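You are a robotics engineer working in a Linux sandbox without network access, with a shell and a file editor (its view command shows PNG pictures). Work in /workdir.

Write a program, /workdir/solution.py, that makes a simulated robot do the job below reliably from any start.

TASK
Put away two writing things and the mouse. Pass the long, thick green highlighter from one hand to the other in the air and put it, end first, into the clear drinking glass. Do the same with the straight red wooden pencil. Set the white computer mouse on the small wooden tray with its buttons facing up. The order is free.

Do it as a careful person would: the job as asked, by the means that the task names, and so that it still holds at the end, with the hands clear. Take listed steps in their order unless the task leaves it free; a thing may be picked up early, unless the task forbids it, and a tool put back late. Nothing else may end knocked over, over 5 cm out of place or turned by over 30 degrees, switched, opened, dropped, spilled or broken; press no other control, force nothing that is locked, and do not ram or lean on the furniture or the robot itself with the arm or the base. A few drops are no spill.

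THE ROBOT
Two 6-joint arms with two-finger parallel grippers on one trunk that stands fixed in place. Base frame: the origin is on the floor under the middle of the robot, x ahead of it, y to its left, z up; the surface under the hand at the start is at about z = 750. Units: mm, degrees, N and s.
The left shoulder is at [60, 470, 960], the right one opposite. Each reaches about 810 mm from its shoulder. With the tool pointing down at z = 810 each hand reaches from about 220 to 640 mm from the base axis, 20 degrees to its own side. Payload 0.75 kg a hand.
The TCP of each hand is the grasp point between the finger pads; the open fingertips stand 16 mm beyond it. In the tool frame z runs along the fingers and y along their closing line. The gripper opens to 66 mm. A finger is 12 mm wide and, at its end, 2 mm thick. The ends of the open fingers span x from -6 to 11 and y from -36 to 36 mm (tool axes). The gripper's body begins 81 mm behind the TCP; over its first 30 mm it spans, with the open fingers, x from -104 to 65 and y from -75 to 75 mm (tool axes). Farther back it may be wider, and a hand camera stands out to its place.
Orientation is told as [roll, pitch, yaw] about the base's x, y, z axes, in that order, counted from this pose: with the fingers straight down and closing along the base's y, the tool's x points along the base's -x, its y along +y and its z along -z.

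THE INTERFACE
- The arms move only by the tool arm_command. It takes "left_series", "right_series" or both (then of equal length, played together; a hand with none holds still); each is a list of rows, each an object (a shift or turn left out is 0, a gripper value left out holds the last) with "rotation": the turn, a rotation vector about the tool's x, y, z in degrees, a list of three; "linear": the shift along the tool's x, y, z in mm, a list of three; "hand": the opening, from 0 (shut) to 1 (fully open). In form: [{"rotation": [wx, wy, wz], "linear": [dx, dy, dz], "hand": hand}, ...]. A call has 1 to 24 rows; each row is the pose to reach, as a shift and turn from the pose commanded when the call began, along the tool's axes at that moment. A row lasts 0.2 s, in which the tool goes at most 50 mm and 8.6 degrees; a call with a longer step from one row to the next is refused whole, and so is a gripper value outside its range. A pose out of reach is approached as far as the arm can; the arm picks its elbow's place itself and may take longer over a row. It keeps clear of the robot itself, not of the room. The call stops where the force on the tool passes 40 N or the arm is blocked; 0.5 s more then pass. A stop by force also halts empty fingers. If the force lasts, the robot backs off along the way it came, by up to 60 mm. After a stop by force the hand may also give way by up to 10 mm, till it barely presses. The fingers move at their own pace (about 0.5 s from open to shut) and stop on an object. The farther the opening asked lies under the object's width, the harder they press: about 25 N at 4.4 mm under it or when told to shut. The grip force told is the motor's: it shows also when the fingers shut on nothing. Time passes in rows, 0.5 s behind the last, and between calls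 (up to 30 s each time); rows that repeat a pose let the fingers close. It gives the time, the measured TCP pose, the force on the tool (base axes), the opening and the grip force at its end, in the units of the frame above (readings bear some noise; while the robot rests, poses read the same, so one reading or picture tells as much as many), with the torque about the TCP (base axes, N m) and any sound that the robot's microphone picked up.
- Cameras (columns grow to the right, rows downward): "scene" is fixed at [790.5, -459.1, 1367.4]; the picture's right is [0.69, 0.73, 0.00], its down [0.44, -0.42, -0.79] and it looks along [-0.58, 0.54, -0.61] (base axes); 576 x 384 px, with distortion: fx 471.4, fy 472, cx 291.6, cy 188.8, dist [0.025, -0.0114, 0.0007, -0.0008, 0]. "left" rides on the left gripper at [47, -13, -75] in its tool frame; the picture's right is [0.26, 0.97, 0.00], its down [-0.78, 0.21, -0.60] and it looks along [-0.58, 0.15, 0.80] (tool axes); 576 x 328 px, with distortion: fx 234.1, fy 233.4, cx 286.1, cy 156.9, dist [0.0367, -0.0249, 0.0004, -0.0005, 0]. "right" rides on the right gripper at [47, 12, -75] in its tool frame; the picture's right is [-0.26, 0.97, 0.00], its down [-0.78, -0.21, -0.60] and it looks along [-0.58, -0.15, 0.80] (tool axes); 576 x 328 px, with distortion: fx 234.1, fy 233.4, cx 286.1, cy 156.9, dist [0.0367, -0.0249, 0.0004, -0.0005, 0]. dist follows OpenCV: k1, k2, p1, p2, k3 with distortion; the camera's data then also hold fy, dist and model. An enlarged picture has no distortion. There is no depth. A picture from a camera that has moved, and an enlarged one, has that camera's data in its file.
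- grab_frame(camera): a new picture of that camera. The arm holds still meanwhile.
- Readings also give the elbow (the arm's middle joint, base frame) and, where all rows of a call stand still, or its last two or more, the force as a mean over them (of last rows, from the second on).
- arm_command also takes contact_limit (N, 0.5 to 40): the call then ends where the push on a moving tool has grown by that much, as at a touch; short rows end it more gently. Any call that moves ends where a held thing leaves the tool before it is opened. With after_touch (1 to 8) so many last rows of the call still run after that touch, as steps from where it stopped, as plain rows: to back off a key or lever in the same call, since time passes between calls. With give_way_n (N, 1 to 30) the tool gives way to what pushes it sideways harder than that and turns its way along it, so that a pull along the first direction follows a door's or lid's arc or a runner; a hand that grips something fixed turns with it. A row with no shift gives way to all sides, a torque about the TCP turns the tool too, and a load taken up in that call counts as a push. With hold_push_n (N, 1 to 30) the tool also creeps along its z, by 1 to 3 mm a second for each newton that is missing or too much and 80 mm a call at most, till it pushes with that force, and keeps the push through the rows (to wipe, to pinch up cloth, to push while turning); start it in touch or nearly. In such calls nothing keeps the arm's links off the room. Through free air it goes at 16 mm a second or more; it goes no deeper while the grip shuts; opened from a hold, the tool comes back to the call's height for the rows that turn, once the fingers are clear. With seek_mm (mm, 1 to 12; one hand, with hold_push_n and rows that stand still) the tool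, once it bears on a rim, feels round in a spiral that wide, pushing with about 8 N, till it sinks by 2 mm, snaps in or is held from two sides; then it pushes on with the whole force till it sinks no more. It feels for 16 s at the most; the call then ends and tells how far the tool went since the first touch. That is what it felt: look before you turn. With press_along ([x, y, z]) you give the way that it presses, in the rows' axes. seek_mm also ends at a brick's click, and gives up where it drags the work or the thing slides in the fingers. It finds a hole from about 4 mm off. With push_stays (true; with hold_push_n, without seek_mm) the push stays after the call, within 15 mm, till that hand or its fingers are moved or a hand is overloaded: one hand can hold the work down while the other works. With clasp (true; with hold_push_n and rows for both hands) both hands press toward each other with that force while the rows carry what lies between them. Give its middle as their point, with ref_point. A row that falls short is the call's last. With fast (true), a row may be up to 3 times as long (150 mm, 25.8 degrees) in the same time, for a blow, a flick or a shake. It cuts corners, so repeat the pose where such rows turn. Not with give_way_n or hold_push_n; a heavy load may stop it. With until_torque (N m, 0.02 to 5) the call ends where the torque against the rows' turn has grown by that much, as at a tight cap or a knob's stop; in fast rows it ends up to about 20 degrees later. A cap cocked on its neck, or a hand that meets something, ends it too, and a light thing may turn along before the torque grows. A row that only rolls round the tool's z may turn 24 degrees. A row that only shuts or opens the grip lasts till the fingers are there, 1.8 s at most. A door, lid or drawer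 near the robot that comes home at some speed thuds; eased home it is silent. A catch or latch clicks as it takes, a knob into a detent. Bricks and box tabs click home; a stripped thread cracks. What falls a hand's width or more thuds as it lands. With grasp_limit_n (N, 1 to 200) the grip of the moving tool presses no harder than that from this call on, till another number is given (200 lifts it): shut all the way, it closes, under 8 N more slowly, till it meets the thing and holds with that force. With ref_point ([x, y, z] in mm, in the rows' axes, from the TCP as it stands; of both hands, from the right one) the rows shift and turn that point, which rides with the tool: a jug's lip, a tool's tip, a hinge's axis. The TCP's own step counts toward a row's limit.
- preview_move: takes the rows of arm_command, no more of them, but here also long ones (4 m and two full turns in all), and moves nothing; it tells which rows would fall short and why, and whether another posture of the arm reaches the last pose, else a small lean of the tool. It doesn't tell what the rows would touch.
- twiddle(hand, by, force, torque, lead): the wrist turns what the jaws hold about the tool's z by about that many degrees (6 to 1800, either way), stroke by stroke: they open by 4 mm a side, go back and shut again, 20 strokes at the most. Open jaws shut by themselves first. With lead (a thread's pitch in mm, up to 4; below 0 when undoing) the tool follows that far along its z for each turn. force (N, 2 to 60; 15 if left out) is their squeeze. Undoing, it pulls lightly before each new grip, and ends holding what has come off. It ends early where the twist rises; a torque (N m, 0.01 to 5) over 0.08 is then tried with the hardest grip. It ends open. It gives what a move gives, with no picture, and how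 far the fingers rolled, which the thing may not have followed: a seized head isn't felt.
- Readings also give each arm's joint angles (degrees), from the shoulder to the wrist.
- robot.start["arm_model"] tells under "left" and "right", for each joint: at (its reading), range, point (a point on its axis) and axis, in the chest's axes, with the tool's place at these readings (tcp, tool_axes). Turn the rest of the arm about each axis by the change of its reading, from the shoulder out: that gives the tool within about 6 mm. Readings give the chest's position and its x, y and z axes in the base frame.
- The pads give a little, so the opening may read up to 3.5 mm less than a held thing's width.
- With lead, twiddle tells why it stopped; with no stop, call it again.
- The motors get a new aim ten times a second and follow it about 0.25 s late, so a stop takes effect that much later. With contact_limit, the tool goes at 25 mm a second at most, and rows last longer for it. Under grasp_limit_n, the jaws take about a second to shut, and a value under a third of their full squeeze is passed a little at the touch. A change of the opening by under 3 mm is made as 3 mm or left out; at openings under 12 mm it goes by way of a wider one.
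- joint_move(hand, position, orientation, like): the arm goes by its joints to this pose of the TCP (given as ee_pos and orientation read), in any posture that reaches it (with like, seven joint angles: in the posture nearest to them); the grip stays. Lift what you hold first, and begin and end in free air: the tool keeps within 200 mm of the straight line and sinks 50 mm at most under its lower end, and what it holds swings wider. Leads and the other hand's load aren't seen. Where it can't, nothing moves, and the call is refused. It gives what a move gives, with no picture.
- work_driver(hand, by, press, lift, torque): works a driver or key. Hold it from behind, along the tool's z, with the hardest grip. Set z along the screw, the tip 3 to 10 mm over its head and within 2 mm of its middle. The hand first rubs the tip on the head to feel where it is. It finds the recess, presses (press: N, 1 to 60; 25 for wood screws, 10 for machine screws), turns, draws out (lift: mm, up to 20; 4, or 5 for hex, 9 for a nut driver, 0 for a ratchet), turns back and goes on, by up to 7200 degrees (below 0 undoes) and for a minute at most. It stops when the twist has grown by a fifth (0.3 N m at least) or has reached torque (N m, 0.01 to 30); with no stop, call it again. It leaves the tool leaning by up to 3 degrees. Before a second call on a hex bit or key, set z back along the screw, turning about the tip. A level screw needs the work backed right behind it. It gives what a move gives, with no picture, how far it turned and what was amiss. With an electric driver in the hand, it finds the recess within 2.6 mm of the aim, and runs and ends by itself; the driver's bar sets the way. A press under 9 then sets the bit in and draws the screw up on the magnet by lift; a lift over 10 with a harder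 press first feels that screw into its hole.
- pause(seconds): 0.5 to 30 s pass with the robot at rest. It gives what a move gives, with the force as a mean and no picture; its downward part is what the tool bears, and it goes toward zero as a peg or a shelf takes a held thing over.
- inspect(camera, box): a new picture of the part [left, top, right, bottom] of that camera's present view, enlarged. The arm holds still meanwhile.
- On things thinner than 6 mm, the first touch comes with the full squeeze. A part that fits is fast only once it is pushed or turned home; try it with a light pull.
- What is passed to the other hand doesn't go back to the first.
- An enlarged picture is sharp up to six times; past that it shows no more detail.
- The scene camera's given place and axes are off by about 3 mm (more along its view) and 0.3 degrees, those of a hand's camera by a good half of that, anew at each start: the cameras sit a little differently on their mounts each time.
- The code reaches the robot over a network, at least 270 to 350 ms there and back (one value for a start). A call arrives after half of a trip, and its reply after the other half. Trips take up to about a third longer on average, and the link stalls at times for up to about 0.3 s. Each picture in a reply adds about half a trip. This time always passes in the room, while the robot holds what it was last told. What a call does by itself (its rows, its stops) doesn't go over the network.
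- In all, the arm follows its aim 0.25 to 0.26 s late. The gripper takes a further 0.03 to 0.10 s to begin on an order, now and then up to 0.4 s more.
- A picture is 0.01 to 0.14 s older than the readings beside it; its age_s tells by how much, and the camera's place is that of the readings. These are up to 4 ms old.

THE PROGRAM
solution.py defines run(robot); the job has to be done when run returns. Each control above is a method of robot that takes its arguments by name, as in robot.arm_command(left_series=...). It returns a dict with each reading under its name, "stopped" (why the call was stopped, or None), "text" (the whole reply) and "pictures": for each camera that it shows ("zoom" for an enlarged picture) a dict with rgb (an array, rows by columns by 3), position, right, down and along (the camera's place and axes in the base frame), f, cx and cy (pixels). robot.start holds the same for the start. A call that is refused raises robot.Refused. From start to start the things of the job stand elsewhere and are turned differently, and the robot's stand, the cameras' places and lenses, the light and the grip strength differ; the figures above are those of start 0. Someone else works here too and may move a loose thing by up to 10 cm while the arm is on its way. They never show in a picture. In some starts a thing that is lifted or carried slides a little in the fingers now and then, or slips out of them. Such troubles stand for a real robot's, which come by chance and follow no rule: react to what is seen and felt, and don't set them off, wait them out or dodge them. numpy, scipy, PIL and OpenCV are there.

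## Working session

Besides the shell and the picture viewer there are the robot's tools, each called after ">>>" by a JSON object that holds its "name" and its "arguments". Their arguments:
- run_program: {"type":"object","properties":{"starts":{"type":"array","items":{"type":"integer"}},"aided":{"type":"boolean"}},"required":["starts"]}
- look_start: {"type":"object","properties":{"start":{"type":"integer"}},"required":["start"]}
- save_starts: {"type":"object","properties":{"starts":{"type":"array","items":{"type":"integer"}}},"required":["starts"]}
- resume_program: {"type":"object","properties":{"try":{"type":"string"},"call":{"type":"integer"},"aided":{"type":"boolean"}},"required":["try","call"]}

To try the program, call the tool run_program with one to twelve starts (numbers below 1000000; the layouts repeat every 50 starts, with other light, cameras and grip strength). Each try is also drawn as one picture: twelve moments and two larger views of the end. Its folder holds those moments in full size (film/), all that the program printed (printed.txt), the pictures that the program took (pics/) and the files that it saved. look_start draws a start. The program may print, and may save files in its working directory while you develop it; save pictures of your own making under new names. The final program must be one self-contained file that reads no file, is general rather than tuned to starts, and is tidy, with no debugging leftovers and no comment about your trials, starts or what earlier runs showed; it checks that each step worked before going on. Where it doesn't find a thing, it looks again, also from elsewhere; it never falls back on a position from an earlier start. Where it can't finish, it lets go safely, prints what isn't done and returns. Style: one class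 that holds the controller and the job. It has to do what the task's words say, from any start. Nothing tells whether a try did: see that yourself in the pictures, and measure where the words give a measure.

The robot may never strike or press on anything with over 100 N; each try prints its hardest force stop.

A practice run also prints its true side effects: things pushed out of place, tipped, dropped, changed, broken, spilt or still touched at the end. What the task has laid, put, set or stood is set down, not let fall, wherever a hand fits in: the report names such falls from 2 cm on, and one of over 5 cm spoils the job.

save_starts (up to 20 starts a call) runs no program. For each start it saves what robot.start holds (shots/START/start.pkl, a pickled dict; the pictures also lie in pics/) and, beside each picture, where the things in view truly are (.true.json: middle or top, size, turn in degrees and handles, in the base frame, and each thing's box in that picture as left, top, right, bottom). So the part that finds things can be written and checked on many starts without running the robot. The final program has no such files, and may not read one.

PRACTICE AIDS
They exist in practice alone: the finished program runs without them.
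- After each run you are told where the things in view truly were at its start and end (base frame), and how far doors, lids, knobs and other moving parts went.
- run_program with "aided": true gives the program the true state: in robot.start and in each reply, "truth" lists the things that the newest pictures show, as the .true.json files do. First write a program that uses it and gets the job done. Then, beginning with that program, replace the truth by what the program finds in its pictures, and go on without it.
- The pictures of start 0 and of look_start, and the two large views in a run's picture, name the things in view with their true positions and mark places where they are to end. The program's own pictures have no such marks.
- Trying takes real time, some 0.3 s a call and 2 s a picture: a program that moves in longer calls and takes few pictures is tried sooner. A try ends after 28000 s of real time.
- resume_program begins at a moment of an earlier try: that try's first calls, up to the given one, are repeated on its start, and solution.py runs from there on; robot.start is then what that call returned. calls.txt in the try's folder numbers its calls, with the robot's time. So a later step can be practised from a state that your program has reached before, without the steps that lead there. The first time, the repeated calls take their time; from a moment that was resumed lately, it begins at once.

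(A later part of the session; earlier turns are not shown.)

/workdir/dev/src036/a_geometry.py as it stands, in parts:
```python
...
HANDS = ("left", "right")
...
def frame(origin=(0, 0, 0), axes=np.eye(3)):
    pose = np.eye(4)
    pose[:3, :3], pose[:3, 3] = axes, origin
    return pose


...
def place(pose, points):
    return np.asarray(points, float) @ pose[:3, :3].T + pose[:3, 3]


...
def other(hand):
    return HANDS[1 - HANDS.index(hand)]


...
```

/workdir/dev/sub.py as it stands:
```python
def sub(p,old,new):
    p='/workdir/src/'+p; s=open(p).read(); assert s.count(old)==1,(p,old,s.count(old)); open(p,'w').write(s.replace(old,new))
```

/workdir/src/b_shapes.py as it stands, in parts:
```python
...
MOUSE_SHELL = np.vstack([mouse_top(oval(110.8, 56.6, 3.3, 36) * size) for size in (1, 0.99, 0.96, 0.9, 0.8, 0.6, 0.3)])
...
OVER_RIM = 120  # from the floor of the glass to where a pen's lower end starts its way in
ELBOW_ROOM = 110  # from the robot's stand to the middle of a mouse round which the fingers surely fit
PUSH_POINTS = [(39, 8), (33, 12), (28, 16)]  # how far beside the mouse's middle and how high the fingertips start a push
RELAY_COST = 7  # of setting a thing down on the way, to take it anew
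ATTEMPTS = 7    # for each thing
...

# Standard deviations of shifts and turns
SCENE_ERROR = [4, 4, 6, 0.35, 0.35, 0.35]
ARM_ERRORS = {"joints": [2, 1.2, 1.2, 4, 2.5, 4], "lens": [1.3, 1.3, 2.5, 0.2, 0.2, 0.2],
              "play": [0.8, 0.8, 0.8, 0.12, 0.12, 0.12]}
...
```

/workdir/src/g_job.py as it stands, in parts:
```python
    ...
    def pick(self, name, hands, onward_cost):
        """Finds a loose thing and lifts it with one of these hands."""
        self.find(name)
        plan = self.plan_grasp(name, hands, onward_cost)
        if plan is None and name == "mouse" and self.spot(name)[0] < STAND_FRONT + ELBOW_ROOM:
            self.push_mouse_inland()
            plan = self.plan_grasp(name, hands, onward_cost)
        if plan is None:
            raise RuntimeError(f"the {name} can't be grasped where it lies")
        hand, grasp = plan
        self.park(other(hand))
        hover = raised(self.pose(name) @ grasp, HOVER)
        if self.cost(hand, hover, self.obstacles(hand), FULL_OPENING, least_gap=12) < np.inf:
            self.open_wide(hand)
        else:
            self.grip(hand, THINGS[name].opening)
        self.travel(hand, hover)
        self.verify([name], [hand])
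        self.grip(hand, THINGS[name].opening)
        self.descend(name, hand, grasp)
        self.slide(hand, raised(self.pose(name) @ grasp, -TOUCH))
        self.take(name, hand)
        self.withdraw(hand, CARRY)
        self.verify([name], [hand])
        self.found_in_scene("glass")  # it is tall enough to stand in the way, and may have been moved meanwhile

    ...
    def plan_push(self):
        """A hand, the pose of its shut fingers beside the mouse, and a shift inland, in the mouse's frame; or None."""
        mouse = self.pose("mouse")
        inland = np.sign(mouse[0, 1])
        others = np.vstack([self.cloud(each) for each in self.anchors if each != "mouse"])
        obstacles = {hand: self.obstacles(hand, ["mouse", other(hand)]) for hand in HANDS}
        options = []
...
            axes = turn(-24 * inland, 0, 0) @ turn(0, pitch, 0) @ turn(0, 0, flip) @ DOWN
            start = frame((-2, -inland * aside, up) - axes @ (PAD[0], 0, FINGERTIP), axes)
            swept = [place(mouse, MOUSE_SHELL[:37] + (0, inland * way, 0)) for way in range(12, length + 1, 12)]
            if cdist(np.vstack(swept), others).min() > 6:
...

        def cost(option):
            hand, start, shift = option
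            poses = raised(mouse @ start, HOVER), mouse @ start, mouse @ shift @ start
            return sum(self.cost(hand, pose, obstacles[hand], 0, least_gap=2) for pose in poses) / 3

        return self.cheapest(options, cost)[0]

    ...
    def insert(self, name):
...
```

>>> {"name": "run_program", "arguments": {"starts": [38,88,138,188,238,288]}}

```text
start 38: the program ran to its end; ended at 477 s after 237 calls; force stops 0; side effects: none; picture: runs/043_start38/film.png
truly, at the start (base frame, mm): highlighter middle [362.0, 293.0, 758.0], turned 96.0 degrees; drinking glass middle [412.0, -175.0, 796.0], turned 17.0 degrees; pencil middle [309.0, 106.0, 754.0], turned 106.0 degrees; computer mouse middle [226.0, 31.0, 761.0], turned -7.0 degrees; wooden tray middle [287.0, -134.0, 756.0], turned 2.0 degrees; menu mouse button middle [243.0, 62.0, 761.0], slid to -0.0 (shut 0.0, open 1.0); main mouse button middle [217.0, 65.0, 761.0], slid to -0.0 (shut 0.0, open 1.0); recorder stop key middle [555.0, 276.0, 806.0], slid to -0.0 (shut 0.0, open 3.0); patch lead plug middle [481.0, 257.0, 755.0], turned -11.0 degrees; recorder forward key middle [555.0, 303.0, 806.0], slid to -0.0 (shut 0.0, open 3.0); sponge middle [540.0, -250.0, 766.0]; cassette middle [515.0, 150.0, 756.0], turned -87.0 degrees; recorder rewind key middle [555.0, 330.0, 806.0], slid to -0.0 (shut 0.0, open 3.0); recorder play key middle [555.0, 357.0, 806.0], slid to -0.0 (shut 0.0, open 3.0)
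truly, at the end (base frame, mm): highlighter middle [400.0, -167.0, 819.0], turned 145.0 degrees; drinking glass middle [412.0, -175.0, 796.0], turned 17.0 degrees; pencil middle [416.0, -201.0, 832.0], turned 127.0 degrees; computer mouse middle [287.0, -134.0, 768.0], turned -87.0 degrees; wooden tray middle [287.0, -134.0, 756.0], turned 2.0 degrees; patch lead middle [493.0, 379.0, 753.0]; recorder rewind key middle [555.0, 330.0, 806.0], slid to -0.0 (shut 0.0, open 3.0); recorder forward key middle [555.0, 303.0, 806.0], slid to -0.0 (shut 0.0, open 3.0); recorder stop key middle [555.0, 276.0, 806.0], slid to -0.0 (shut 0.0, open 3.0); patch lead plug middle [481.0, 257.0, 755.0], turned -11.0 degrees; recorder lid middle [627.0, 330.0, 808.0], turned to -0.0 degrees (shut 0.0, open 95.0); menu mouse button middle [321.0, -146.0, 770.0], slid to -0.0 (shut 0.0, open 1.0)
truly, parts that move: menu mouse button slides from 0 (shut) to 1 (open) mm: -0 at the start, -0 to -0 on the way, -0 at the end; main mouse button slides from 0 (shut) to 1 (open) mm: -0 at the start, -0 to -0 on the way, -0 at the end; recorder stop key slides from 0 (shut) to 3 (open) mm: -0 at the start, -0 to -0 on the way, -0 at the end; recorder forward key slides from 0 (shut) to 3 (open) mm: -0 at the start, -0 to -0 on the way, -0 at the end; recorder rewind key slides from 0 (shut) to 3 (open) mm: -0 at the start, -0 to -0 on the way, -0 at the end; recorder play key slides from 0 (shut) to 3 (open) mm: -0 at the start, -0 to -0 on the way, -0 at the end; recorder record key slides from 0 (shut) to 3 (open) mm: -0 at the start, -0 to -0 on the way, -0 at the end; recorder lid turns from 0 (shut) to 95 (open) degrees: -0 at the start, -0 to -0 on the way, -0 at the end
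All three things are put away.

start 88: the program ran to its end; ended at 491 s after 242 calls; force stops 0; side effects: none; picture: runs/043_start88/film.png
truly, at the start (base frame, mm): highlighter middle [362.0, 293.0, 758.0], turned 96.0 degrees; drinking glass middle [412.0, -175.0, 796.0], turned 17.0 degrees; pencil middle [309.0, 106.0, 754.0], turned 106.0 degrees; computer mouse middle [226.0, 31.0, 761.0], turned -7.0 degrees; wooden tray middle [287.0, -134.0, 756.0], turned 2.0 degrees; recorder stop key middle [555.0, 276.0, 806.0], slid to -0.0 (shut 0.0, open 3.0); patch lead plug middle [481.0, 257.0, 755.0], turned -11.0 degrees; recorder forward key middle [555.0, 303.0, 806.0], slid to -0.0 (shut 0.0, open 3.0); cassette middle [515.0, 150.0, 756.0], turned -87.0 degrees; recorder rewind key middle [555.0, 330.0, 806.0], slid to -0.0 (shut 0.0, open 3.0); recorder play key middle [555.0, 357.0, 806.0], slid to -0.0 (shut 0.0, open 3.0); menu mouse button middle [243.0, 62.0, 761.0], slid to -0.0 (shut 0.0, open 1.0); main mouse button middle [217.0, 65.0, 761.0], slid to -0.0 (shut 0.0, open 1.0); recorder record key middle [555.0, 384.0, 806.0], slid to -0.0 (shut 0.0, open 3.0); patch lead middle [493.0, 379.0, 753.0]; recorder lid middle [627.0, 330.0, 808.0], turned to -0.0 degrees (shut 0.0, open 95.0)
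truly, at the end (base frame, mm): highlighter middle [424.0, -184.0, 819.0], turned -31.0 degrees; drinking glass middle [412.0, -175.0, 796.0], turned 17.0 degrees; pencil middle [390.0, -166.0, 831.0], turned -1.0 degrees; computer mouse middle [288.0, -130.0, 767.0], turned -87.0 degrees; wooden tray middle [287.0, -130.0, 756.0], turned 2.0 degrees; sponge middle [540.0, -250.0, 766.0]
truly, parts that move: recorder stop key slides from 0 (shut) to 3 (open) mm: -0 at the start, -0 to -0 on the way, -0 at the end; recorder forward key slides from 0 (shut) to 3 (open) mm: -0 at the start, -0 to -0 on the way, -0 at the end; recorder rewind key slides from 0 (shut) to 3 (open) mm: -0 at the start, -0 to -0 on the way, -0 at the end; recorder play key slides from 0 (shut) to 3 (open) mm: -0 at the start, -0 to -0 on the way, -0 at the end; menu mouse button slides from 0 (shut) to 1 (open) mm: -0 at the start, -0 to -0 on the way, -0 at the end; main mouse button slides from 0 (shut) to 1 (open) mm: -0 at the start, -0 to -0 on the way, -0 at the end; recorder record key slides from 0 (shut) to 3 (open) mm: -0 at the start, -0 to -0 on the way, -0 at the end; recorder lid turns from 0 (shut) to 95 (open) degrees: -0 at the start, -0 to -0 on the way, -0 at the end
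All three things are put away.

start 138: the program ran to its end; ended at 616 s after 321 calls; force stops 0; side effects: none; picture: runs/043_start138/film.png
truly, at the start (base frame, mm): highlighter middle [362.0, 293.0, 758.0], turned 96.0 degrees; drinking glass middle [412.0, -175.0, 796.0], turned 17.0 degrees; pencil middle [309.0, 106.0, 754.0], turned 106.0 degrees; computer mouse middle [226.0, 31.0, 761.0], turned -7.0 degrees; wooden tray middle [287.0, -134.0, 756.0], turned 2.0 degrees; menu mouse button middle [243.0, 62.0, 761.0], slid to -0.0 (shut 0.0, open 1.0); main mouse button middle [217.0, 65.0, 761.0], slid to -0.0 (shut 0.0, open 1.0); cassette middle [515.0, 150.0, 756.0], turned -87.0 degrees; patch lead plug middle [481.0, 257.0, 755.0], turned -11.0 degrees; recorder stop key middle [555.0, 276.0, 806.0], slid to -0.0 (shut 0.0, open 3.0); recorder forward key middle [555.0, 303.0, 806.0], slid to -0.0 (shut 0.0, open 3.0); sponge middle [540.0, -250.0, 766.0]
truly, at the end (base frame, mm): highlighter middle [410.0, -161.0, 819.0], turned 92.0 degrees; drinking glass middle [412.0, -175.0, 796.0], turned 17.0 degrees; pencil middle [427.0, -196.0, 832.0], turned 100.0 degrees; computer mouse middle [287.0, -132.0, 768.0], turned -87.0 degrees; wooden tray middle [287.0, -133.0, 756.0], turned 2.0 degrees; menu mouse button middle [320.0, -144.0, 770.0], slid to -0.0 (shut 0.0, open 1.0); scroll wheel middle [315.0, -131.0, 771.0], turned to -0.0 degrees (shut 0.0, open 360.0); main mouse button middle [319.0, -117.0, 768.0], slid to -0.0 (shut 0.0, open 1.0); sponge middle [540.0, -250.0, 766.0]; patch lead plug middle [497.0, 498.0, 755.0], turned -171.0 degrees; patch lead middle [493.0, 379.0, 753.0]; usb stick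 middle [521.0, 583.0, 754.0], turned -70.0 degrees; rechargeable battery middle [650.0, -40.0, 757.0], turned -90.0 degrees; rechargeable battery middle [650.0, -10.0, 757.0], turned -90.0 degrees; notebook cover middle [650.0, -470.0, 762.0], turned to -0.0 degrees (shut 0.0, open 178.0); notebook middle [650.0, -470.0, 755.0], turned 94.0 degrees
truly, parts that move: menu mouse button slides from 0 (shut) to 1 (open) mm: -0 at the start, -0 to -0 on the way, -0 at the end; main mouse button slides from 0 (shut) to 1 (open) mm: -0 at the start, -0 to -0 on the way, -0 at the end; recorder stop key slides from 0 (shut) to 3 (open) mm: -0 at the start, -0 to -0 on the way, -0 at the end; recorder forward key slides from 0 (shut) to 3 (open) mm: -0 at the start, -0 to -0 on the way, -0 at the end; recorder record key slides from 0 (shut) to 3 (open) mm: -0 at the start, -0 to -0 on the way, -0 at the end; recorder play key slides from 0 (shut) to 3 (open) mm: -0 at the start, -0 to -0 on the way, -0 at the end; recorder rewind key slides from 0 (shut) to 3 (open) mm: -0 at the start, -0 to -0 on the way, -0 at the end; recorder lid turns from 0 (shut) to 95 (open) degrees: -0 at the start, -0 to -0 on the way, -0 at the end
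the pencil has left the left hand
All three things are put away.

start 188: the program ran to its end; ended at 520 s after 254 calls; force stops 0; side effects: none; picture: runs/043_start188/film.png
truly, at the start (base frame, mm): highlighter middle [362.0, 293.0, 758.0], turned 96.0 degrees; drinking glass middle [412.0, -175.0, 796.0], turned 17.0 degrees; pencil middle [309.0, 106.0, 754.0], turned 106.0 degrees; computer mouse middle [226.0, 31.0, 761.0], turned -7.0 degrees; wooden tray middle [287.0, -134.0, 756.0], turned 2.0 degrees; menu mouse button middle [243.0, 62.0, 761.0], slid to -0.0 (shut 0.0, open 1.0); main mouse button middle [217.0, 65.0, 761.0], slid to -0.0 (shut 0.0, open 1.0); sponge middle [540.0, -250.0, 766.0]; cassette middle [515.0, 150.0, 756.0], turned -87.0 degrees; patch lead plug middle [481.0, 257.0, 755.0], turned -11.0 degrees; rechargeable battery middle [650.0, -40.0, 757.0], turned -90.0 degrees; rechargeable battery middle [650.0, -10.0, 757.0], turned -90.0 degrees; recorder stop key middle [555.0, 276.0, 806.0], slid to -0.0 (shut 0.0, open 3.0); rechargeable battery middle [650.0, 20.0, 757.0], turned -90.0 degrees; recorder forward key middle [555.0, 303.0, 806.0], slid to -0.0 (shut 0.0, open 3.0); rechargeable battery middle [650.0, 50.0, 757.0], turned -90.0 degrees
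truly, at the end (base frame, mm): highlighter middle [400.0, -166.0, 819.0], turned 150.0 degrees; drinking glass middle [412.0, -175.0, 796.0], turned 17.0 degrees; pencil middle [417.0, -200.0, 832.0], turned 127.0 degrees; computer mouse middle [286.0, -133.0, 768.0], turned -87.0 degrees; wooden tray middle [287.0, -134.0, 756.0], turned 2.0 degrees; patch lead plug middle [497.0, 498.0, 755.0], turned -171.0 degrees; recorder record key middle [555.0, 384.0, 806.0], slid to -0.0 (shut 0.0, open 3.0); recorder play key middle [555.0, 357.0, 806.0], slid to -0.0 (shut 0.0, open 3.0); patch lead middle [493.0, 379.0, 753.0]; recorder rewind key middle [555.0, 330.0, 806.0], slid to -0.0 (shut 0.0, open 3.0); recorder forward key middle [555.0, 303.0, 806.0], slid to -0.0 (shut 0.0, open 3.0); usb stick middle [521.0, 583.0, 754.0], turned -70.0 degrees; recorder stop key middle [555.0, 276.0, 806.0], slid to -0.0 (shut 0.0, open 3.0); patch lead plug middle [481.0, 257.0, 755.0], turned -11.0 degrees; recorder lid middle [627.0, 330.0, 808.0], turned to -0.0 degrees (shut 0.0, open 95.0); menu mouse button middle [320.0, -145.0, 770.0], slid to -0.0 (shut 0.0, open 1.0)
truly, parts that move: menu mouse button slides from 0 (shut) to 1 (open) mm: -0 at the start, -0 to -0 on the way, -0 at the end; main mouse button slides from 0 (shut) to 1 (open) mm: -0 at the start, -0 to -0 on the way, -0 at the end; recorder stop key slides from 0 (shut) to 3 (open) mm: -0 at the start, -0 to -0 on the way, -0 at the end; recorder forward key slides from 0 (shut) to 3 (open) mm: -0 at the start, -0 to -0 on the way, -0 at the end; recorder record key slides from 0 (shut) to 3 (open) mm: -0 at the start, -0 to -0 on the way, -0 at the end; recorder play key slides from 0 (shut)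 to 3 (open) mm: -0 at the start, -0 to -0 on the way, -0 at the end; recorder rewind key slides from 0 (shut) to 3 (open) mm: -0 at the start, -0 to -0 on the way, -0 at the end; recorder lid turns from 0 (shut) to 95 (open) degrees: -0 at the start, -0 to -0 on the way, -0 at the end
All three things are put away.

start 238: the program ran to its end; ended at 473 s after 241 calls; force stops 0; side effects: none; picture: runs/043_start238/film.png
truly, at the start (base frame, mm): highlighter middle [362.0, 293.0, 758.0], turned 96.0 degrees; drinking glass middle [412.0, -175.0, 796.0], turned 17.0 degrees; pencil middle [309.0, 106.0, 754.0], turned 106.0 degrees; computer mouse middle [226.0, 31.0, 761.0], turned -7.0 degrees; wooden tray middle [287.0, -134.0, 756.0], turned 2.0 degrees; menu mouse button middle [243.0, 62.0, 761.0], slid to -0.0 (shut 0.0, open 1.0); sponge middle [540.0, -250.0, 766.0]; main mouse button middle [217.0, 65.0, 761.0], slid to -0.0 (shut 0.0, open 1.0); recorder stop key middle [555.0, 276.0, 806.0], slid to -0.0 (shut 0.0, open 3.0); patch lead plug middle [481.0, 257.0, 755.0], turned -11.0 degrees; cassette middle [515.0, 150.0, 756.0], turned -87.0 degrees; recorder forward key middle [555.0, 303.0, 806.0], slid to -0.0 (shut 0.0, open 3.0); recorder rewind key middle [555.0, 330.0, 806.0], slid to -0.0 (shut 0.0, open 3.0); recorder play key middle [555.0, 357.0, 806.0], slid to -0.0 (shut 0.0, open 3.0); rechargeable battery middle [650.0, -40.0, 757.0], turned -90.0 degrees; recorder record key middle [555.0, 384.0, 806.0], slid to -0.0 (shut 0.0, open 3.0)
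truly, at the end (base frame, mm): highlighter middle [413.0, -161.0, 819.0], turned 91.0 degrees; drinking glass middle [412.0, -175.0, 796.0], turned 17.0 degrees; pencil middle [418.0, -199.0, 831.0], turned 127.0 degrees; computer mouse middle [287.0, -132.0, 768.0], turned -87.0 degrees; wooden tray middle [287.0, -133.0, 756.0], turned 2.0 degrees; patch lead middle [493.0, 379.0, 753.0]; recorder stop key middle [555.0, 276.0, 806.0], slid to -0.0 (shut 0.0, open 3.0); patch lead plug middle [481.0, 257.0, 755.0], turned -11.0 degrees; sponge middle [540.0, -250.0, 766.0]; menu mouse button middle [320.0, -144.0, 770.0], slid to -0.0 (shut 0.0, open 1.0)
truly, parts that move: menu mouse button slides from 0 (shut) to 1 (open) mm: -0 at the start, -0 to -0 on the way, -0 at the end; main mouse button slides from 0 (shut) to 1 (open) mm: -0 at the start, -0 to -0 on the way, -0 at the end; recorder stop key slides from 0 (shut) to 3 (open) mm: -0 at the start, -0 to -0 on the way, -0 at the end; recorder forward key slides from 0 (shut) to 3 (open) mm: -0 at the start, -0 to -0 on the way, -0 at the end; recorder rewind key slides from 0 (shut) to 3 (open) mm: -0 at the start, -0 to -0 on the way, -0 at the end; recorder play key slides from 0 (shut) to 3 (open) mm: -0 at the start, -0 to -0 on the way, -0 at the end; recorder record key slides from 0 (shut) to 3 (open) mm: -0 at the start, -0 to -0 on the way, -0 at the end; recorder lid turns from 0 (shut) to 95 (open) degrees: -0 at the start, -0 to -0 on the way, -0 at the end
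All three things are put away.

start 288: the program ran to its end; ended at 483 s after 242 calls; force stops 0; side effects: none; picture: runs/043_start288/film.png
truly, at the start (base frame, mm): highlighter middle [362.0, 293.0, 758.0], turned 96.0 degrees; drinking glass middle [412.0, -175.0, 796.0], turned 17.0 degrees; pencil middle [309.0, 106.0, 754.0], turned 106.0 degrees; computer mouse middle [226.0, 31.0, 761.0], turned -7.0 degrees; wooden tray middle [287.0, -134.0, 756.0], turned 2.0 degrees; menu mouse button middle [243.0, 62.0, 761.0], slid to -0.0 (shut 0.0, open 1.0); main mouse button middle [217.0, 65.0, 761.0], slid to -0.0 (shut 0.0, open 1.0); patch lead plug middle [481.0, 257.0, 755.0], turned -11.0 degrees; cassette middle [515.0, 150.0, 756.0], turned -87.0 degrees; recorder stop key middle [555.0, 276.0, 806.0], slid to -0.0 (shut 0.0, open 3.0); recorder forward key middle [555.0, 303.0, 806.0], slid to -0.0 (shut 0.0, open 3.0); recorder rewind key middle [555.0, 330.0, 806.0], slid to -0.0 (shut 0.0, open 3.0); recorder play key middle [555.0, 357.0, 806.0], slid to -0.0 (shut 0.0, open 3.0); recorder record key middle [555.0, 384.0, 806.0], slid to -0.0 (shut 0.0, open 3.0); patch lead middle [493.0, 379.0, 753.0]; recorder lid middle [627.0, 330.0, 808.0], turned to -0.0 degrees (shut 0.0, open 95.0)
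truly, at the end (base frame, mm): highlighter middle [412.0, -161.0, 819.0], turned 92.0 degrees; drinking glass middle [412.0, -175.0, 796.0], turned 17.0 degrees; pencil middle [415.0, -199.0, 832.0], turned 123.0 degrees; computer mouse middle [286.0, -134.0, 768.0], turned -87.0 degrees; wooden tray middle [287.0, -133.0, 756.0], turned 2.0 degrees; patch lead middle [493.0, 379.0, 753.0]; recorder stop key middle [555.0, 276.0, 806.0], slid to -0.0 (shut 0.0, open 3.0); patch lead plug middle [481.0, 257.0, 755.0], turned -11.0 degrees; sponge middle [540.0, -250.0, 766.0]
truly, parts that move: menu mouse button slides from 0 (shut) to 1 (open) mm: -0 at the start, -0 to -0 on the way, -0 at the end; main mouse button slides from 0 (shut) to 1 (open) mm: -0 at the start, -0 to -0 on the way, -0 at the end; recorder stop key slides from 0 (shut) to 3 (open) mm: -0 at the start, -0 to -0 on the way, -0 at the end; recorder forward key slides from 0 (shut) to 3 (open) mm: -0 at the start, -0 to -0 on the way, -0 at the end; recorder rewind key slides from 0 (shut) to 3 (open) mm: -0 at the start, -0 to -0 on the way, -0 at the end; recorder play key slides from 0 (shut) to 3 (open) mm: -0 at the start, -0 to -0 on the way, -0 at the end; recorder record key slides from 0 (shut) to 3 (open) mm: -0 at the start, -0 to -0 on the way, -0 at the end; recorder lid turns from 0 (shut) to 95 (open) degrees: -0 at the start, -0 to -0 on the way, -0 at the end
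All three things are put away.
```

```bash
cd /workdir && for s in 38 88 138 188 238 288; do echo == $s; awk '/CAL/{f=1} f{print} /DONE pick/{if(f)exit}' runs/043_start$s/dbg.txt | cut -c1-200 | head -32; done | head -150; python3 dev/s.py 043
```

```text
== 38
[43 98s] CAL [(array([ 1.1,  0.4,  0. , -4. ,  0.7,  0.9]), array([-1. ,  2.2,  1.6])), (array([ 0.4,  0.4, -0.2, -1.8,  1.6, -2.1]), array([ 0.7, -0.9, -1.6]))] {'high': array([357.7, 296.4]), 'penc'
[44 98s]   see scene sur 1 glas 1.00[ 0. -0. -0.] mous 0.93[-0. -0.  0.] tray 1.00[-0.  0. -0.]
[44 98s] DONE find ['tray'] cpu 0
[45 98s]   see scene sur 0 mous 0.96[ 0.1 -0.   0. ] penc 0.93[ 0. -0.  0.] tray 1.00[-0. -0. -0.]
[45 98s] DONE find ['mouse'] cpu 0
[45 98s] DONE plan_grasp ['mouse'] cpu 1
[46 106s] grip right 0 -> 0.0 23.7
[48 113s] travel right [195.   36.1 821.8] miss [-1.1  1.1  0.1] [ 0.   0.2 -0.3] q [ 66  48  63  25  76 -22] w 0.0 F [-6.2, -13.9, 2.3] cpu 0.1
[49 113s]   see right sur 3 mous 0.99[-0.  -0.4  1.6] penc 1.00[ 0.4 -0.   1.8]
[52 120s] slide right [195.1  35.8 798.8] miss [0.6 0.6 0.7] [ 0.2 -0.2 -0. ] q [ 66  50  64  26  73 -23] w 0.0 F [11.0, 24.6, -6.5] cpu 0.0
[53 120s]   see right sur 1 mous 1.00[ 0.2 -0.3  0.5]
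[58 128s] slide right [194.8  35.4 781.8] miss [-0.  -0.5 -0.5] [0.2 0.2 0. ] q [ 66  52  64  26  71 -24] w 0.0 F [-4.4, -8.3, -1.2] cpu 0.0
[59 128s]   see right sur 0 mous 1.00[0.  0.  0.5]
[61 132s] slide right [194.3  35.4 776.8] miss [-0.5 -0.3 -0.7] [0.  0.2 0. ] q [ 66  53  64  26  71 -24] w 0.0 F [8.8, 17.3, -8.0] cpu 0.0
[62 136s] slide right [242.1  30.1 776.7] miss [-0.1  1.1 -0.5] [ 0.2  0.1 -0.5] q [ 62  56  57  24  76 -27] w 0.0 F [-12.5, -22.4, 4.0] cpu 0.0
[64 142s] grip right 66.0 -> 65.8 0.1
[65 142s]   see scene sur 0 mous 0.95[-1.5  0.8  0. ] penc 0.91[ 0.1 -0.  -0. ] tray 1.00[ 0.1 -0.   0. ]
[65 142s] DONE find ['mouse'] cpu 0
[65 142s] DONE push_mouse_inland [] cpu 1
[65 142s] DONE plan_grasp ['mouse'] cpu 0
[66 145s] travel right [266.7  26.1 811.1] miss [ 0.2 -0.1 -0. ] [-0.1  0.1 -0. ] q [ 67  47  65   2  67 -12] w 65.8 F [10.0, 22.1, -5.0] cpu 0.0
[67 145s]   see right sur 4 high 0.97[ 0.1  1.4 -1.1] mous 0.99[-0.4  1.5 -0.7] penc 1.00[ 0.2  1.4 -0.8]
[68 147s] grip right 66 -> 65.8 0.1
[70 151s] slide right [266.6  26.4 788.1] miss [0.4 0.6 0.9] [-0.2  0.   0.1] q [ 67  49  65   2  64 -10] w 65.8 F [-0.9, -1.8, -7.9] cpu 0.0
[71 151s]   see right sur 2 high 0.98[ 0.1  0.4 -0.7] mous 1.00[ 0.6 -0.3 -0.7] penc 0.85[ 0.1  0.4 -0.7]
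[73 156s] slide right [267.3  25.8 771.1] miss [ 0.2 -0.5 -0.8] [-0.1  0.  -0.1] q [ 67  50  66   2  62 -11] w 65.8 F [1.9, 4.0, -8.1] cpu 0.0
[74 156s]   see right sur 1 mous 0.97[ 0.3  0.4 -0.5] penc 0.98[ 0.1  0.3 -0.4]
[75 158s] slide right [267.3  25.6 763.6] miss [-0.   0.4  2.8] [ 0.1 -0.  -0.3] q [ 67  51  66   2  62 -11] w 65.8 F [-6.7, -18.9, 11.0] cpu 0.0
[77 162s] grip right 0 -> 56.8 30.3
[77 162s]   attach mouse right [-0.5  0.  17.4] [-1.0, -0.0, -0.0]
[79 164s]   see right sur 2 high 0.97[ 0.2 -0.4  0.1] mous 0.90[-0.8 -0.3  0.7] penc 0.98[ 0.2 -0.2  0. ]
[79 164s]      held mous [-1.2 -0.3 18.1] ang -177.9 
== 88
[43 100s] CAL [(array([ 1.2,  0.4,  0. , -4. ,  0.6,  1.1]), array([ 1.1, -0.9,  0.9])), (array([ 0.2,  0.2, -0. , -1.8,  1.6, -2.3]), array([ 1.3, -0.1, -1.3]))] {'high': array([357.8, 294.8]), 'penc
[44 100s]   see scene sur 0 glas 0.96[ 0. -0.  0.] mous 0.97[ 0.1 -0.  -0. ] penc 1.00[ 0.  0. -0.] tray 0.95[-0.  0. -0.]
[44 100s] DONE find ['tray'] cpu 0
[45 100s]   see scene sur 0 mous 0.97[0. 0. 0.] penc 0.99[-0. -0.  0.] tray 1.00[-0.  -0.1  0. ]
[45 100s] DONE find ['mouse'] cpu 0
[45 100s] DONE plan_grasp ['mouse'] cpu 1
[46 108s] grip left 0 -> 0.0 15.8
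[48 116s] travel left [194.3  28.6 821.7] miss [-0.1 -2.1  1.2] [-0.1 -0.   0. ] q [ 63  40  79  25  75 -41] w 0.0 F [-6.4, 13.4, 2.0] cpu 0.1
[49 116s]   see left sur 3 mous 0.90[ 1.  -0.8 -1.5]
[51 120s] slide left [194.9  29.2 798.7] miss [ 0.3 -0.7  1.3] [-0.1  0.1 -0.1] q [ 63  42  80  25  72 -43] w 0.0 F [-2.2, 2.6, -6.5] cpu 0.0
[52 120s]   see left sur 1 mous 0.95[ 0.5 -0.4 -0.8]
[54 125s] slide left [195.2  29.5 781.7] miss [ 0.2 -0.6 -0.2] [-0.1 -0.   0. ] q [ 63  44  80  25  70 -44] w 0.0 F [-0.3, 1.3, -7.8] cpu 0.0
[55 125s]   see left sur 0 mous 0.94[ 0.3 -0.4 -0.3]
[62 137s] slide left [195.1  29.7 776.7] miss [-0.6  0.7 -0.5] [ 0.1  0.  -0.1] q [ 63  44  81  25  70 -44] w 0.0 F [5.4, -9.9, -0.7] cpu 0.0
[63 141s] slide left [242.7  23.4 776.7] miss [-0.4 -0.4  0.1] [0.2 0.  0.2] q [ 59  49  70  24  76 -46] w 0.0 F [-11.3, 16.2, 4.0] cpu 0.0
[65 146s] grip left 66.0 -> 66.1 0.1
[66 146s]   see scene sur 2 mous 0.93[-6.4 -2.9  0. ] penc 1.00[ 0.2  0.1 -0. ] tray 1.00[ 0.2  0.  -0. ]
[66 146s] DONE find ['mouse'] cpu 0
[66 146s] DONE push_mouse_inland [] cpu 1
[66 146s] DONE plan_grasp ['mouse'] cpu 0
[68 155s] travel left [ 300.1  469.9 1080.1] miss [-0.1  0.8  3. ] [-0.1 -0.3 -0. ] q [ -1 -23 109   4  94  -1] w 66.1 F [0.2, -1.9, -8.8] cpu 0.1
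[70 162s] travel right [263.1  21.1 811. ] miss [-1.9  1.  -0.4] [-0.3  0.1 -0.2] q [ 68  45  67   2  66 -11] w 66.1 F [-9.1, -20.9, 0.9] cpu 0.1
[71 162s]   see right sur 2 high 0.99[-0.2  0.  -0.7] mous 0.97[-1.1  0.1 -0.2] penc 1.00[-0.2  0.2 -0.3]
[72 164s] grip right 66 -> 66.1 0.1
[74 168s] slide right [263.3  21.8 788. ] miss [-0.3  0.3  0.8] [ 0. -0.  0.] q [68 47 68  2 63 -9] w 66.1 F [-6.1, -12.0, -2.7] cpu 0.0
[75 168s]   see right sur 2 high 0.95[ 0.1  0.5 -0.5] mous 0.97[ 0.6 -0.3 -0.6] penc 0.95[ 0.1  0.5 -0.5]
[77 173s] slide right [264.2  21.2 771. ] miss [0.1 0.6 0.7] [ 0.1  0.2 -0.1] q [ 68  49  68   2  61 -10] w 66.1 F [-1.2, -4.3, -8.2] cpu 0.0
[78 173s]   see right sur 1 mous 0.97[ 0.5  0.1 -0.5] penc 0.98[ 0.1  0.1 -0.4]
[79 176s] slide right [264.2  20.8 763.5] miss [-1.3  0.6  2.1] [ 0.  -0.  -0.7] q [ 68  49  69   2  60 -11] w 66.1 F [4.5, 8.4, 14.1] cpu 0.0
[81 179s] grip right 0 -> 57.0 22.1
[81 179s]   attach mouse right [ 0.2  0.  16.4] [-1.0, -0.0, 0.0]
[83 181s]   see right sur 1 high 0.99[ 0.2 -0.6 -0. ] mous 0.91[-1.   0.  -0.4] penc 0.94[ 0.1 -0.4 -0. ]
== 138
[43 99s] CAL [(array([ 1.1,  0.6, -0.3, -4. ,  0.8,  0.9]), array([-0.5, -1. ,  0.2])), (array([ 0.1,  0.4, -0.2, -1.7,  1.6, -2.3]), array([0. , 0.3, 0.5]))] {'high': array([360.1, 295.4]), 'penc': a
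[44 99s]   see scene sur 1 glas 0.99[ 0.1 -0.1  0. ] mous 0.93[ 0. -0.  0.] tray 1.00[ 0.  0. -0.]
[44 99s] DONE find ['tray'] cpu 0
[45 99s]   see scene sur 0 mous 0.95[-0.  0.  0.] penc 1.00[ 0. -0.  0.] tray 1.00[-0. -0.  0.]
[45 99s] DONE find ['mouse'] cpu 0
[45 99s] DONE plan_grasp ['mouse'] cpu 1
[46 107s] grip left 0 -> 0.0 19.4
[48 114s] travel left [196.1  29.5 821.7] miss [ 0.8 -0.3  0.9] [ 0.1 -0.1  0.1] q [ 63  39  79  25  75 -42] w 0.0 F [-7.2, 15.2, 1.3] cpu 0.1
[49 114s]   see left sur 2 mous 0.89[ 1.3 -0.8 -1. ]
[55 125s] slide left [196.5  30.4 798.7] miss [ 0.2  0.1 -0.3] [-0.1  0.1  0.2] q [ 63  42  80  25  72 -43] w 0.0 F [-7.7, 15.1, 2.7] cpu 0.0
[56 125s]   see left sur 1 mous 0.93[ 0.2 -0.9 -0.5]
[58 130s] slide left [196.1  30.6 781.7] miss [ 0.5 -1.  -0.3] [-0.  -0.1  0.1] q [ 63  43  80  25  70 -44] w 0.0 F [10.0, -16.4, -7.0] cpu 0.0
[59 130s]   see left sur 0 mous 0.93[ 0.2 -0.1 -0.2]
[63 137s] slide left [196.2  30.7 776.7] miss [ 0.1 -0.4  0.3] [-0.  -0.2 -0.1] q [ 63  44  81  25  69 -44] w 0.0 F [3.1, -5.5, -1.1] cpu 0.0
[64 141s] slide left [243.8  24.4 776.7] miss [ 0.3 -1.8  1.2] [-0.2 -0.1  0. ] q [ 59  49  70  23  76 -46] w 0.0 F [-11.1, 15.5, 4.0] cpu 0.0
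[66 146s] grip left 66.0 -> 65.9 0.1
[67 146s]   see scene sur 2 mous 0.98[-7.  -2.8  0. ] penc 1.00[0.2 0.1 0. ] tray 1.00[0.2 0.1 0. ]
[69 146s]   adopt mouse scene False  [ 434. -168.  750.] sup 0.28 
[70 146s]   adopt mouse scene False  [ 378. -120.  758.] sup 0.36 
[71 146s]   adopt mouse scene False  [250.  28. 750.] sup 0.53 
[72 146s]   adopt mouse scene False  [400. 290. 758.] sup 0.33 
[73 146s]   adopt mouse scene False  [230.  40. 750.] sup 0.55 
[74 146s]   adopt mouse scene False  [ 228. -548.  750.] sup 0.26 
[75 146s]   adopt mouse scene False  [ 256. -204.  758.] sup 0.29 
[76 146s]   adopt mouse scene False  [402. 284. 758.] sup 0.30 
[78 161s] travel left [ 299.9  470.1 1080.1] miss [0.2 0.  2.8] [-0.2 -0.3 -0.1] q [ -1 -23 109   4  93  -1] w 65.9 F [0.4, -1.4, -8.2] cpu 0.1
[79 161s]   see scene sur 0 mous 0.91[0.2 0.  0. ] penc 1.00[-0. -0.  0.] tray 1.00[-0.  0.  0.]
[79 161s] DONE find ['mouse'] cpu 3
[79 161s] DONE push_mouse_inland [] cpu 4
[79 161s] DONE plan_grasp ['mouse'] cpu 0
[81 168s] travel right [263.8  22.  811.1] miss [-0.4 -0.1  0.7] [-0.2  0.1  0.1] q [ 67  45  67   2  66 -10] w 65.9 F [-8.3, -21.7, 0.9] cpu 0.1
[82 168s]   see right sur 3 high 0.98[ 0.5  1.3 -0.3] mous 0.96[ 0.3  0.8 -0.2] penc 1.00[ 0.5  1.4 -0.2]
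== 188
[43 101s] CAL [(array([ 1.1,  0. ,  0.4, -4. ,  0.5,  1.2]), array([-0.5,  0.6,  2.9])), (array([ 0.3,  0.3, -0.2, -1.8,  1.7, -2.3]), array([-0.5,  0.1,  1.8]))] {'high': array([356.6, 296.8]), 'penc
[44 101s]   see scene sur 0 glas 0.96[-0.  0.  0.] mous 1.00[ 0.1 -0.1 -0. ] penc 1.00[ 0.1 -0.  -0. ] tray 0.86[ 0.  -0.1 -0. ]
[44 101s] DONE find ['tray'] cpu 0
[45 101s]   see scene sur 1 glas 0.89[-0.1  0.2  0. ] mous 0.97[-0.   0.1 -0. ] penc 1.00[-0. -0.  0.] tray 0.97[-0.  0.  0.]
[45 101s] DONE find ['mouse'] cpu 0
[45 101s] DONE plan_grasp ['mouse'] cpu 1
[46 109s] grip right 0 -> 0.0 18.2
[48 117s] travel right [194.6  37.  821.7] miss [ 0.6  0.6 -0.7] [ 0.1 -0.2 -0.1] q [ 66  48  64  25  75 -21] w 0.0 F [-9.5, -20.5, 1.4] cpu 0.1
[49 117s]   see right sur 1 mous 1.00[ 0.  -1.1  0. ]
[54 126s] slide right [195.   36.4 798.7] miss [-0.  -0.5 -0.5] [ 0.1  0.1 -0.1] q [ 66  50  64  25  73 -23] w 0.0 F [4.7, 13.8, 0.0] cpu 0.0
[55 126s]   see right sur 1 mous 0.99[ 0.5 -0.2  0.6]
[58 132s] slide right [194.6  35.8 781.7] miss [0.5 0.  0.2] [0.2 0.1 0. ] q [ 66  52  64  26  71 -24] w 0.0 F [9.6, 24.7, -6.4] cpu 0.0
[59 132s]   see right sur 1 mous 0.99[-0.1 -0.5  0.5]
[62 138s] slide right [194.7  35.7 776.7] miss [1.  0.5 0.2] [ 0.1 -0.1 -0.2] q [ 66  53  64  26  70 -25] w 0.0 F [6.2, 13.4, -0.9] cpu 0.0
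[63 142s] slide right [242.4  30.5 776.6] miss [ 0.8  0.4 -0.5] [ 0.1  0.2 -0.1] q [ 61  56  57  24  76 -27] w 0.0 F [-13.2, -22.3, 4.8] cpu 0.0
[65 147s] grip right 66.0 -> 65.9 0.1
[66 147s]   see scene sur 1 glas 0.94[0.  0.1 0. ] mous 0.98[-1.9 -0.8  0. ] penc 1.00[ 0.1  0.  -0. ] tray 0.99[ 0.1 -0.1 -0. ]
[66 147s] DONE find ['mouse'] cpu 0
[66 147s] DONE push_mouse_inland [] cpu 1
[66 147s] DONE plan_grasp ['mouse'] cpu 0
[67 151s] travel right [266.5  24.9 810.9] miss [ 1.1  0.4 -0.3] [ 0.2  0.1 -0.1] q [ 67  47  65   2  67 -10] w 65.9 F [11.3, 24.2, -3.9] cpu 0.0
[68 151s]   see right sur 1 high 0.97[ 0.   0.3 -1.3] mous 0.90[ 0.7  0.1 -1. ] penc 0.00 REJ
[69 154s] grip right 66 -> 65.9 0.0
[73 162s] slide right [266.6  24.3 788. ] miss [0.4 0.6 0.8] [ 0.1 -0.   0. ] q [ 67  48  67   2  64 -10] w 65.9 F [4.4, 11.2, -0.1] cpu 0.0
[74 162s]   see right sur 2 high 0.94[-0.1  0.7 -0.4] mous 0.94[ 0.5  0.3 -0.5] penc 0.00 REJ
[77 168s] slide right [266.8  23.8 771. ] miss [ 0.9  0.1 -0.2] [0.2 0.  0.1] q [ 67  50  67   2  61 -10] w 65.9 F [0.8, -2.2, -8.1] cpu 0.0
[78 168s]   see right sur 1 mous 0.95[ 0.2 -0.3 -0.4] penc 0.00 REJ
[79 171s] slide right [267.2  23.6 763.5] miss [-1.2 -0.1  2.5] [-0.1 -0.2 -0.1] q [ 67  50  68   2  61 -10] w 65.9 F [2.9, 7.2, 13.1] cpu 0.0
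[81 174s] grip right 0 -> 57.0 24.9
[81 174s]   attach mouse right [-1.1  0.  16.8] [-1.0, 0.0, 0.0]
[83 177s]   see right sur 2 high 0.98[ 0.1 -0.4  0.1] mous 0.93[-1.3 -0.3  0.7] penc 0.00 REJ
[83 177s]      held mous [-2.4 -0.3 17.5] ang -178.2 
== 238
[43 98s] CAL [(array([ 1.2,  0.6, -0.2, -4. ,  0.7,  1. ]), array([-1.6,  1.2,  1.9])), (array([ 0.2,  0.3, -0.2, -1.8,  1.6, -2.2]), array([0.9, 0.6, 3.7]))] {'high': array([359. , 295.3]), 'penc': a
[44 98s]   see scene sur 0 glas 0.99[ 0.  -0.1 -0. ] mous 0.95[-0. -0.  0.] tray 1.00[ 0.  0. -0.]
[44 98s] DONE find ['tray'] cpu 0
[45 98s]   see scene sur 0 mous 0.96[0. 0. 0.] penc 0.96[ 0.  -0.1  0. ] tray 1.00[-0. -0.  0.]
[45 98s] DONE find ['mouse'] cpu 0
[45 98s] DONE plan_grasp ['mouse'] cpu 1
[46 105s] grip left 0 -> 0.0 23.3
[48 113s] travel left [195.3  29.4 821.8] miss [ 0.2 -1.  -0.5] [-0.  -0.2  0. ] q [ 63  39  80  25  74 -42] w 0.0 F [-7.6, 16.0, 2.0] cpu 0.1
[49 113s]   see left sur 3 mous 0.88[ 1.3 -1.5 -0.8]
[52 119s] slide left [195.3  30.5 798.8] miss [-0.6  0.4 -0.7] [0.1 0.2 0.1] q [ 63  42  81  25  72 -43] w 0.0 F [4.2, -7.6, -7.3] cpu 0.0
[53 119s]   see left sur 1 mous 0.94[-0.  -0.5 -0.7]
[57 126s] slide left [195.3  30.4 781.8] miss [ 0.5  0.7 -0.4] [-0.   0.2  0. ] q [ 63  43  81  25  70 -44] w 0.0 F [-3.5, 5.0, 2.9] cpu 0.0
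[58 126s]   see left sur 0 mous 0.93[ 0.1 -0.5  0. ]
[61 131s] slide left [195.   30.5 776.8] miss [ 0.  0. -1.] [-0.1  0.1 -0. ] q [ 63  44  81  25  69 -44] w 0.0 F [-1.0, -1.2, -7.9] cpu 0.0
[62 136s] slide left [242.6  24.2 776.7] miss [ 0.5 -1.1  0.9] [-0.1 -0.2  0.2] q [ 59  49  71  24  75 -46] w 0.0 F [-10.8, 15.3, 4.2] cpu 0.0
[64 141s] grip left 66.0 -> 66.0 0.0
[65 141s]   see scene sur 2 mous 0.98[-7.  -1.9  0. ] penc 0.97[ 0.2  0.  -0. ] tray 1.00[0.3 0.  0. ]
== 043_start38
[120 243s] slid high [-4.2  0.   0.6] -1 deg
[120 243s] slid high [ 3.7 -0.2 -0.1] 1 deg
[218 438s] slid penc [-4.8  0.1  3.1] 1 deg
== 043_start88
[222 448s] slid penc [-4.  -0.2  0.7] -1 deg
== 043_start138
[214 419s] STOP stopped in row 13 (left hand): the held thing left the tool; the commanded pose is now the measured one
[214 419s]   !! send ['left'] the pencil has left the left hand
[216 424s] slide left [301.9  73.6 956.1] miss [ 1.2 -2.  12.3] [-0.6 -1.  -1.3] q [ 73  15  97 -42  63   5] w 11.8 F [2.3, -1.1, -7.7] cpu 0.0
[236 449s]   adopt pencil left True  [360. 134. 754.] sup 0.00 (array([363. , 128.4, 754. ]), [-0.5, 0.86, -0.0])
[262 494s] slid penc [-3.1  0.3 -1.4] 2 deg
[315 603s]   adopt highlighter scene False HOME [ 417.3 -176.5  818.7] sup 0.00
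[316 603s]   adopt highlighter scene False HOME [ 417.3 -176.5  818.7] sup 0.00
== 043_start188
[123 257s] slid high [-3.5  0.  -1.1] -2 deg
[123 257s]   see left sur 21 high 0.99[ 3.2 -0.   1.4] penc 0.00 REJ
[123 257s] slid high [3.2 0.  1.4] 2 deg
[153 323s] slid high [-2.4  0.   2.3] 4 deg
[180 369s]   adopt pencil scene True  [346.  76. 754.] sup 1.00 (array([349.6,  66.5, 754. ]), [-0.26, 0.97, 0.0])
[235 481s] slid penc [-4.7  0.   2. ] -1 deg
== 043_start238
[123 251s] slid high [-3.2  0.  -0.1] -0 deg
[188 370s] slid penc [-3.1  0.1 -1.4] 0 deg
== 043_start288
[130 262s] slid high [-3.6 -0.1 -0.2] -0 deg
[239 476s]   adopt highlighter scene False HOME [ 416.4 -176.4  818.7] sup 0.00
```

View /workdir/runs/043_start88/film.png

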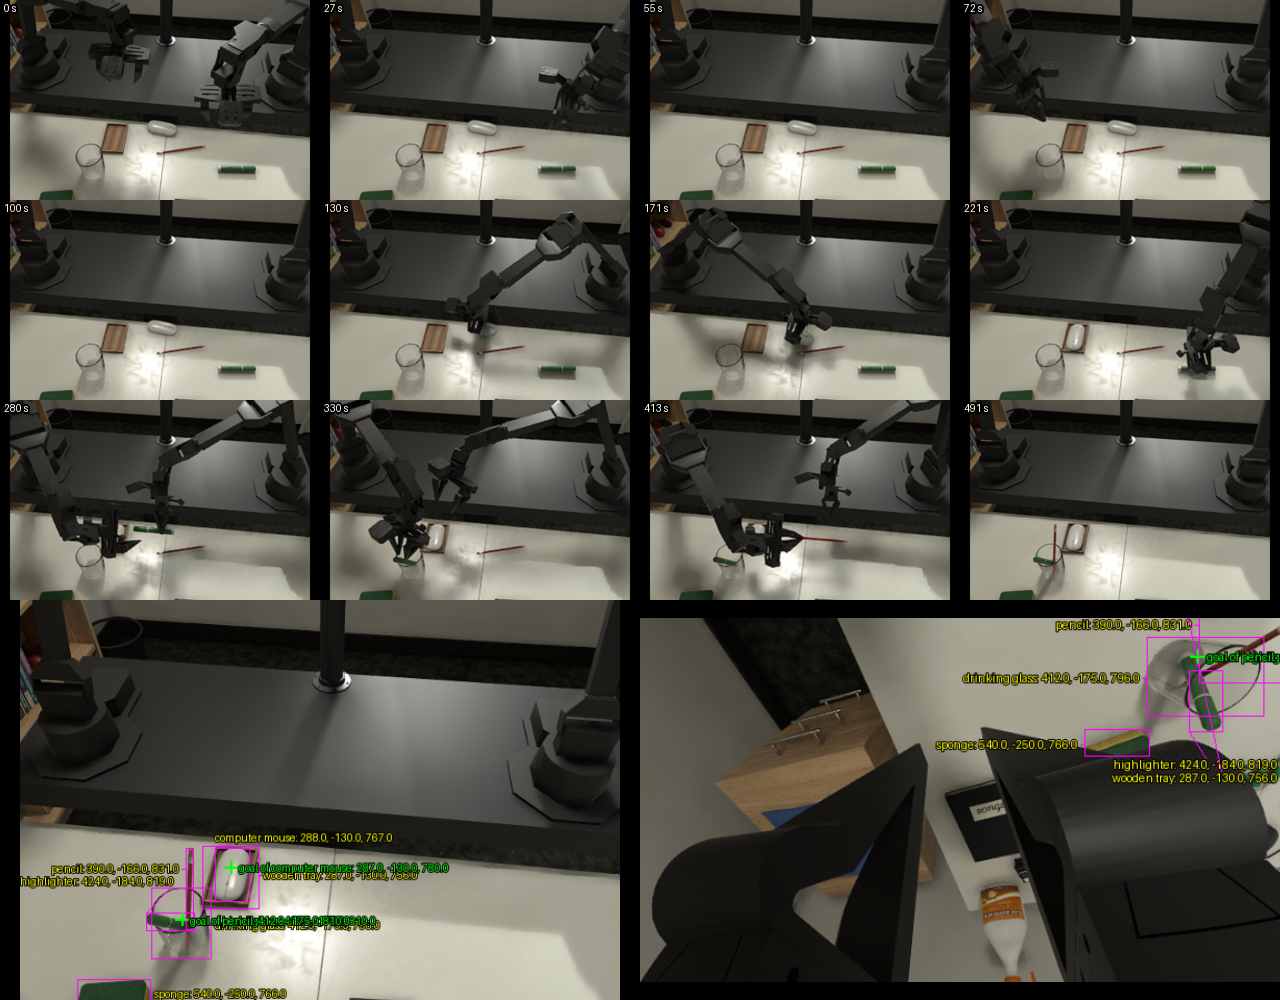

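```bash
cd /workdir && python3 - <<'E'
import sys; sys.path.insert(0,'dev')
from sub import sub
sub('b_shapes.py','''ELBOW_ROOM = 110  # from the robot's stand to the middle of a mouse round which the fingers surely fit
PUSH_POINTS = [(39, 8), (33, 12), (28, 16)]  # how far beside the mouse's middle and how high the fingertips start a push
RELAY_COST = 7 ''','''RELAY_COST = 7 ''')
sub('b_shapes.py','''
# Standard deviations of shifts and turns
''','''
GRASP_ROOM = 110  # a mouse whose middle is nearer to the robot's stand may have to be pushed away from it
PUSH_POINTS = [(39, 8), (33, 12), (28, 16)]  # where the fingertips start that push: beside its middle, over the table

# Standard deviations of shifts and turns
''')
sub('g_job.py','ELBOW_ROOM','GRASP_ROOM')
sub('g_job.py','''            swept = [place(mouse, MOUSE_SHELL[:37] + (0, inland * way, 0)) for way in range(12, length + 1, 12)]
            if cdist(np.vstack(swept), others).min() > 6:
                options.append((up / 4 + abs(pitch) / 10 - length / 12, (hand, start, frame((0, inland * length, 0)))))
''','''            options += [(up / 4 + abs(pitch) / 10 - length / 12, (hand, start, frame((0, inland * length, 0))))
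                        for length in free]
''')
sub('g_job.py','''        for hand, flip, pitch, (aside, up), length in itertools.product(
                HANDS, (0, 180), (0, -15, 15), PUSH_POINTS, (60, 48, 36, 24)):
''','''        for hand, flip, pitch, (aside, up) in itertools.product(HANDS, (0, 180), (0, -15, 15), PUSH_POINTS):
''')
sub('g_job.py','''        obstacles = {hand: self.obstacles(hand, ["mouse", other(hand)]) for hand in HANDS}
        options = []
''','''        free = list(itertools.takewhile(
            lambda length: cdist(place(mouse, MOUSE_SHELL + (0, inland * length, 0)), others).min() > 6,
            range(18, 61, 6)))
        obstacles = {hand: self.obstacles(hand, ["mouse", other(hand)]) for hand in HANDS}
        options = []
''')
E
./build.sh; awk 'length>120' src/*.py; time python3 dev/plan.py 0 40 | cut -c1-330; time TIGHT="mouse" OFF=1.2 python3 dev/plan.py 100 160 | grep -v "^[0-9]*  \['push'\]" | cut -c1-460
```

```text
1  ['aside mouse'] mouse z 47 x 20 cpu 8  250.0
2  ['aside mouse'] mouse z 38 x 91 cpu 5  250.0
13  ['aside mouse'] mouse z 38 x 39 cpu 4  300
27  ['aside mouse'] mouse z 38 x 73 cpu 5  300.0
38  ['push'] mouse z 36 x 80 cpu 6  200.0
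40 done 40 high 0 aside 5 cpu 4.1
102  ['aside mouse'] mouse z 39 x 31 cpu 4  200
110  ['aside mouse'] mouse z 38 x 41 cpu 4  200
115  ['aside mouse'] mouse z 38 x 46 cpu 5  200
123  ['aside mouse'] mouse z 38 x 46 cpu 4  200
130  ['aside mouse'] mouse z 36 x 39 cpu 5  200
134  ['aside mouse'] mouse z 38 x 54 cpu 5  200
136  ['aside mouse'] mouse z 38 x 30 cpu 4  200
139  ['aside mouse'] mouse z 44 x 38 cpu 7  200
144  ['aside mouse'] mouse z 38 x 49 cpu 4  200
148  ['aside mouse', 'aside mouse', 'aside mouse', 'aside mouse', 'aside mouse'] mouse z 38 x 44 cpu 7  200
152  ['aside mouse'] mouse z 36 x 32 cpu 4  200
159  ['aside mouse'] mouse z 36 x 49 cpu 6  200
60 done 60 high 0 aside 28 cpu 4.566666666666666
real	1m30.103s
user	2m51.621s
sys	0m0.516s

real	2m30.876s
user	4m45.829s
sys	0m0.624s
```

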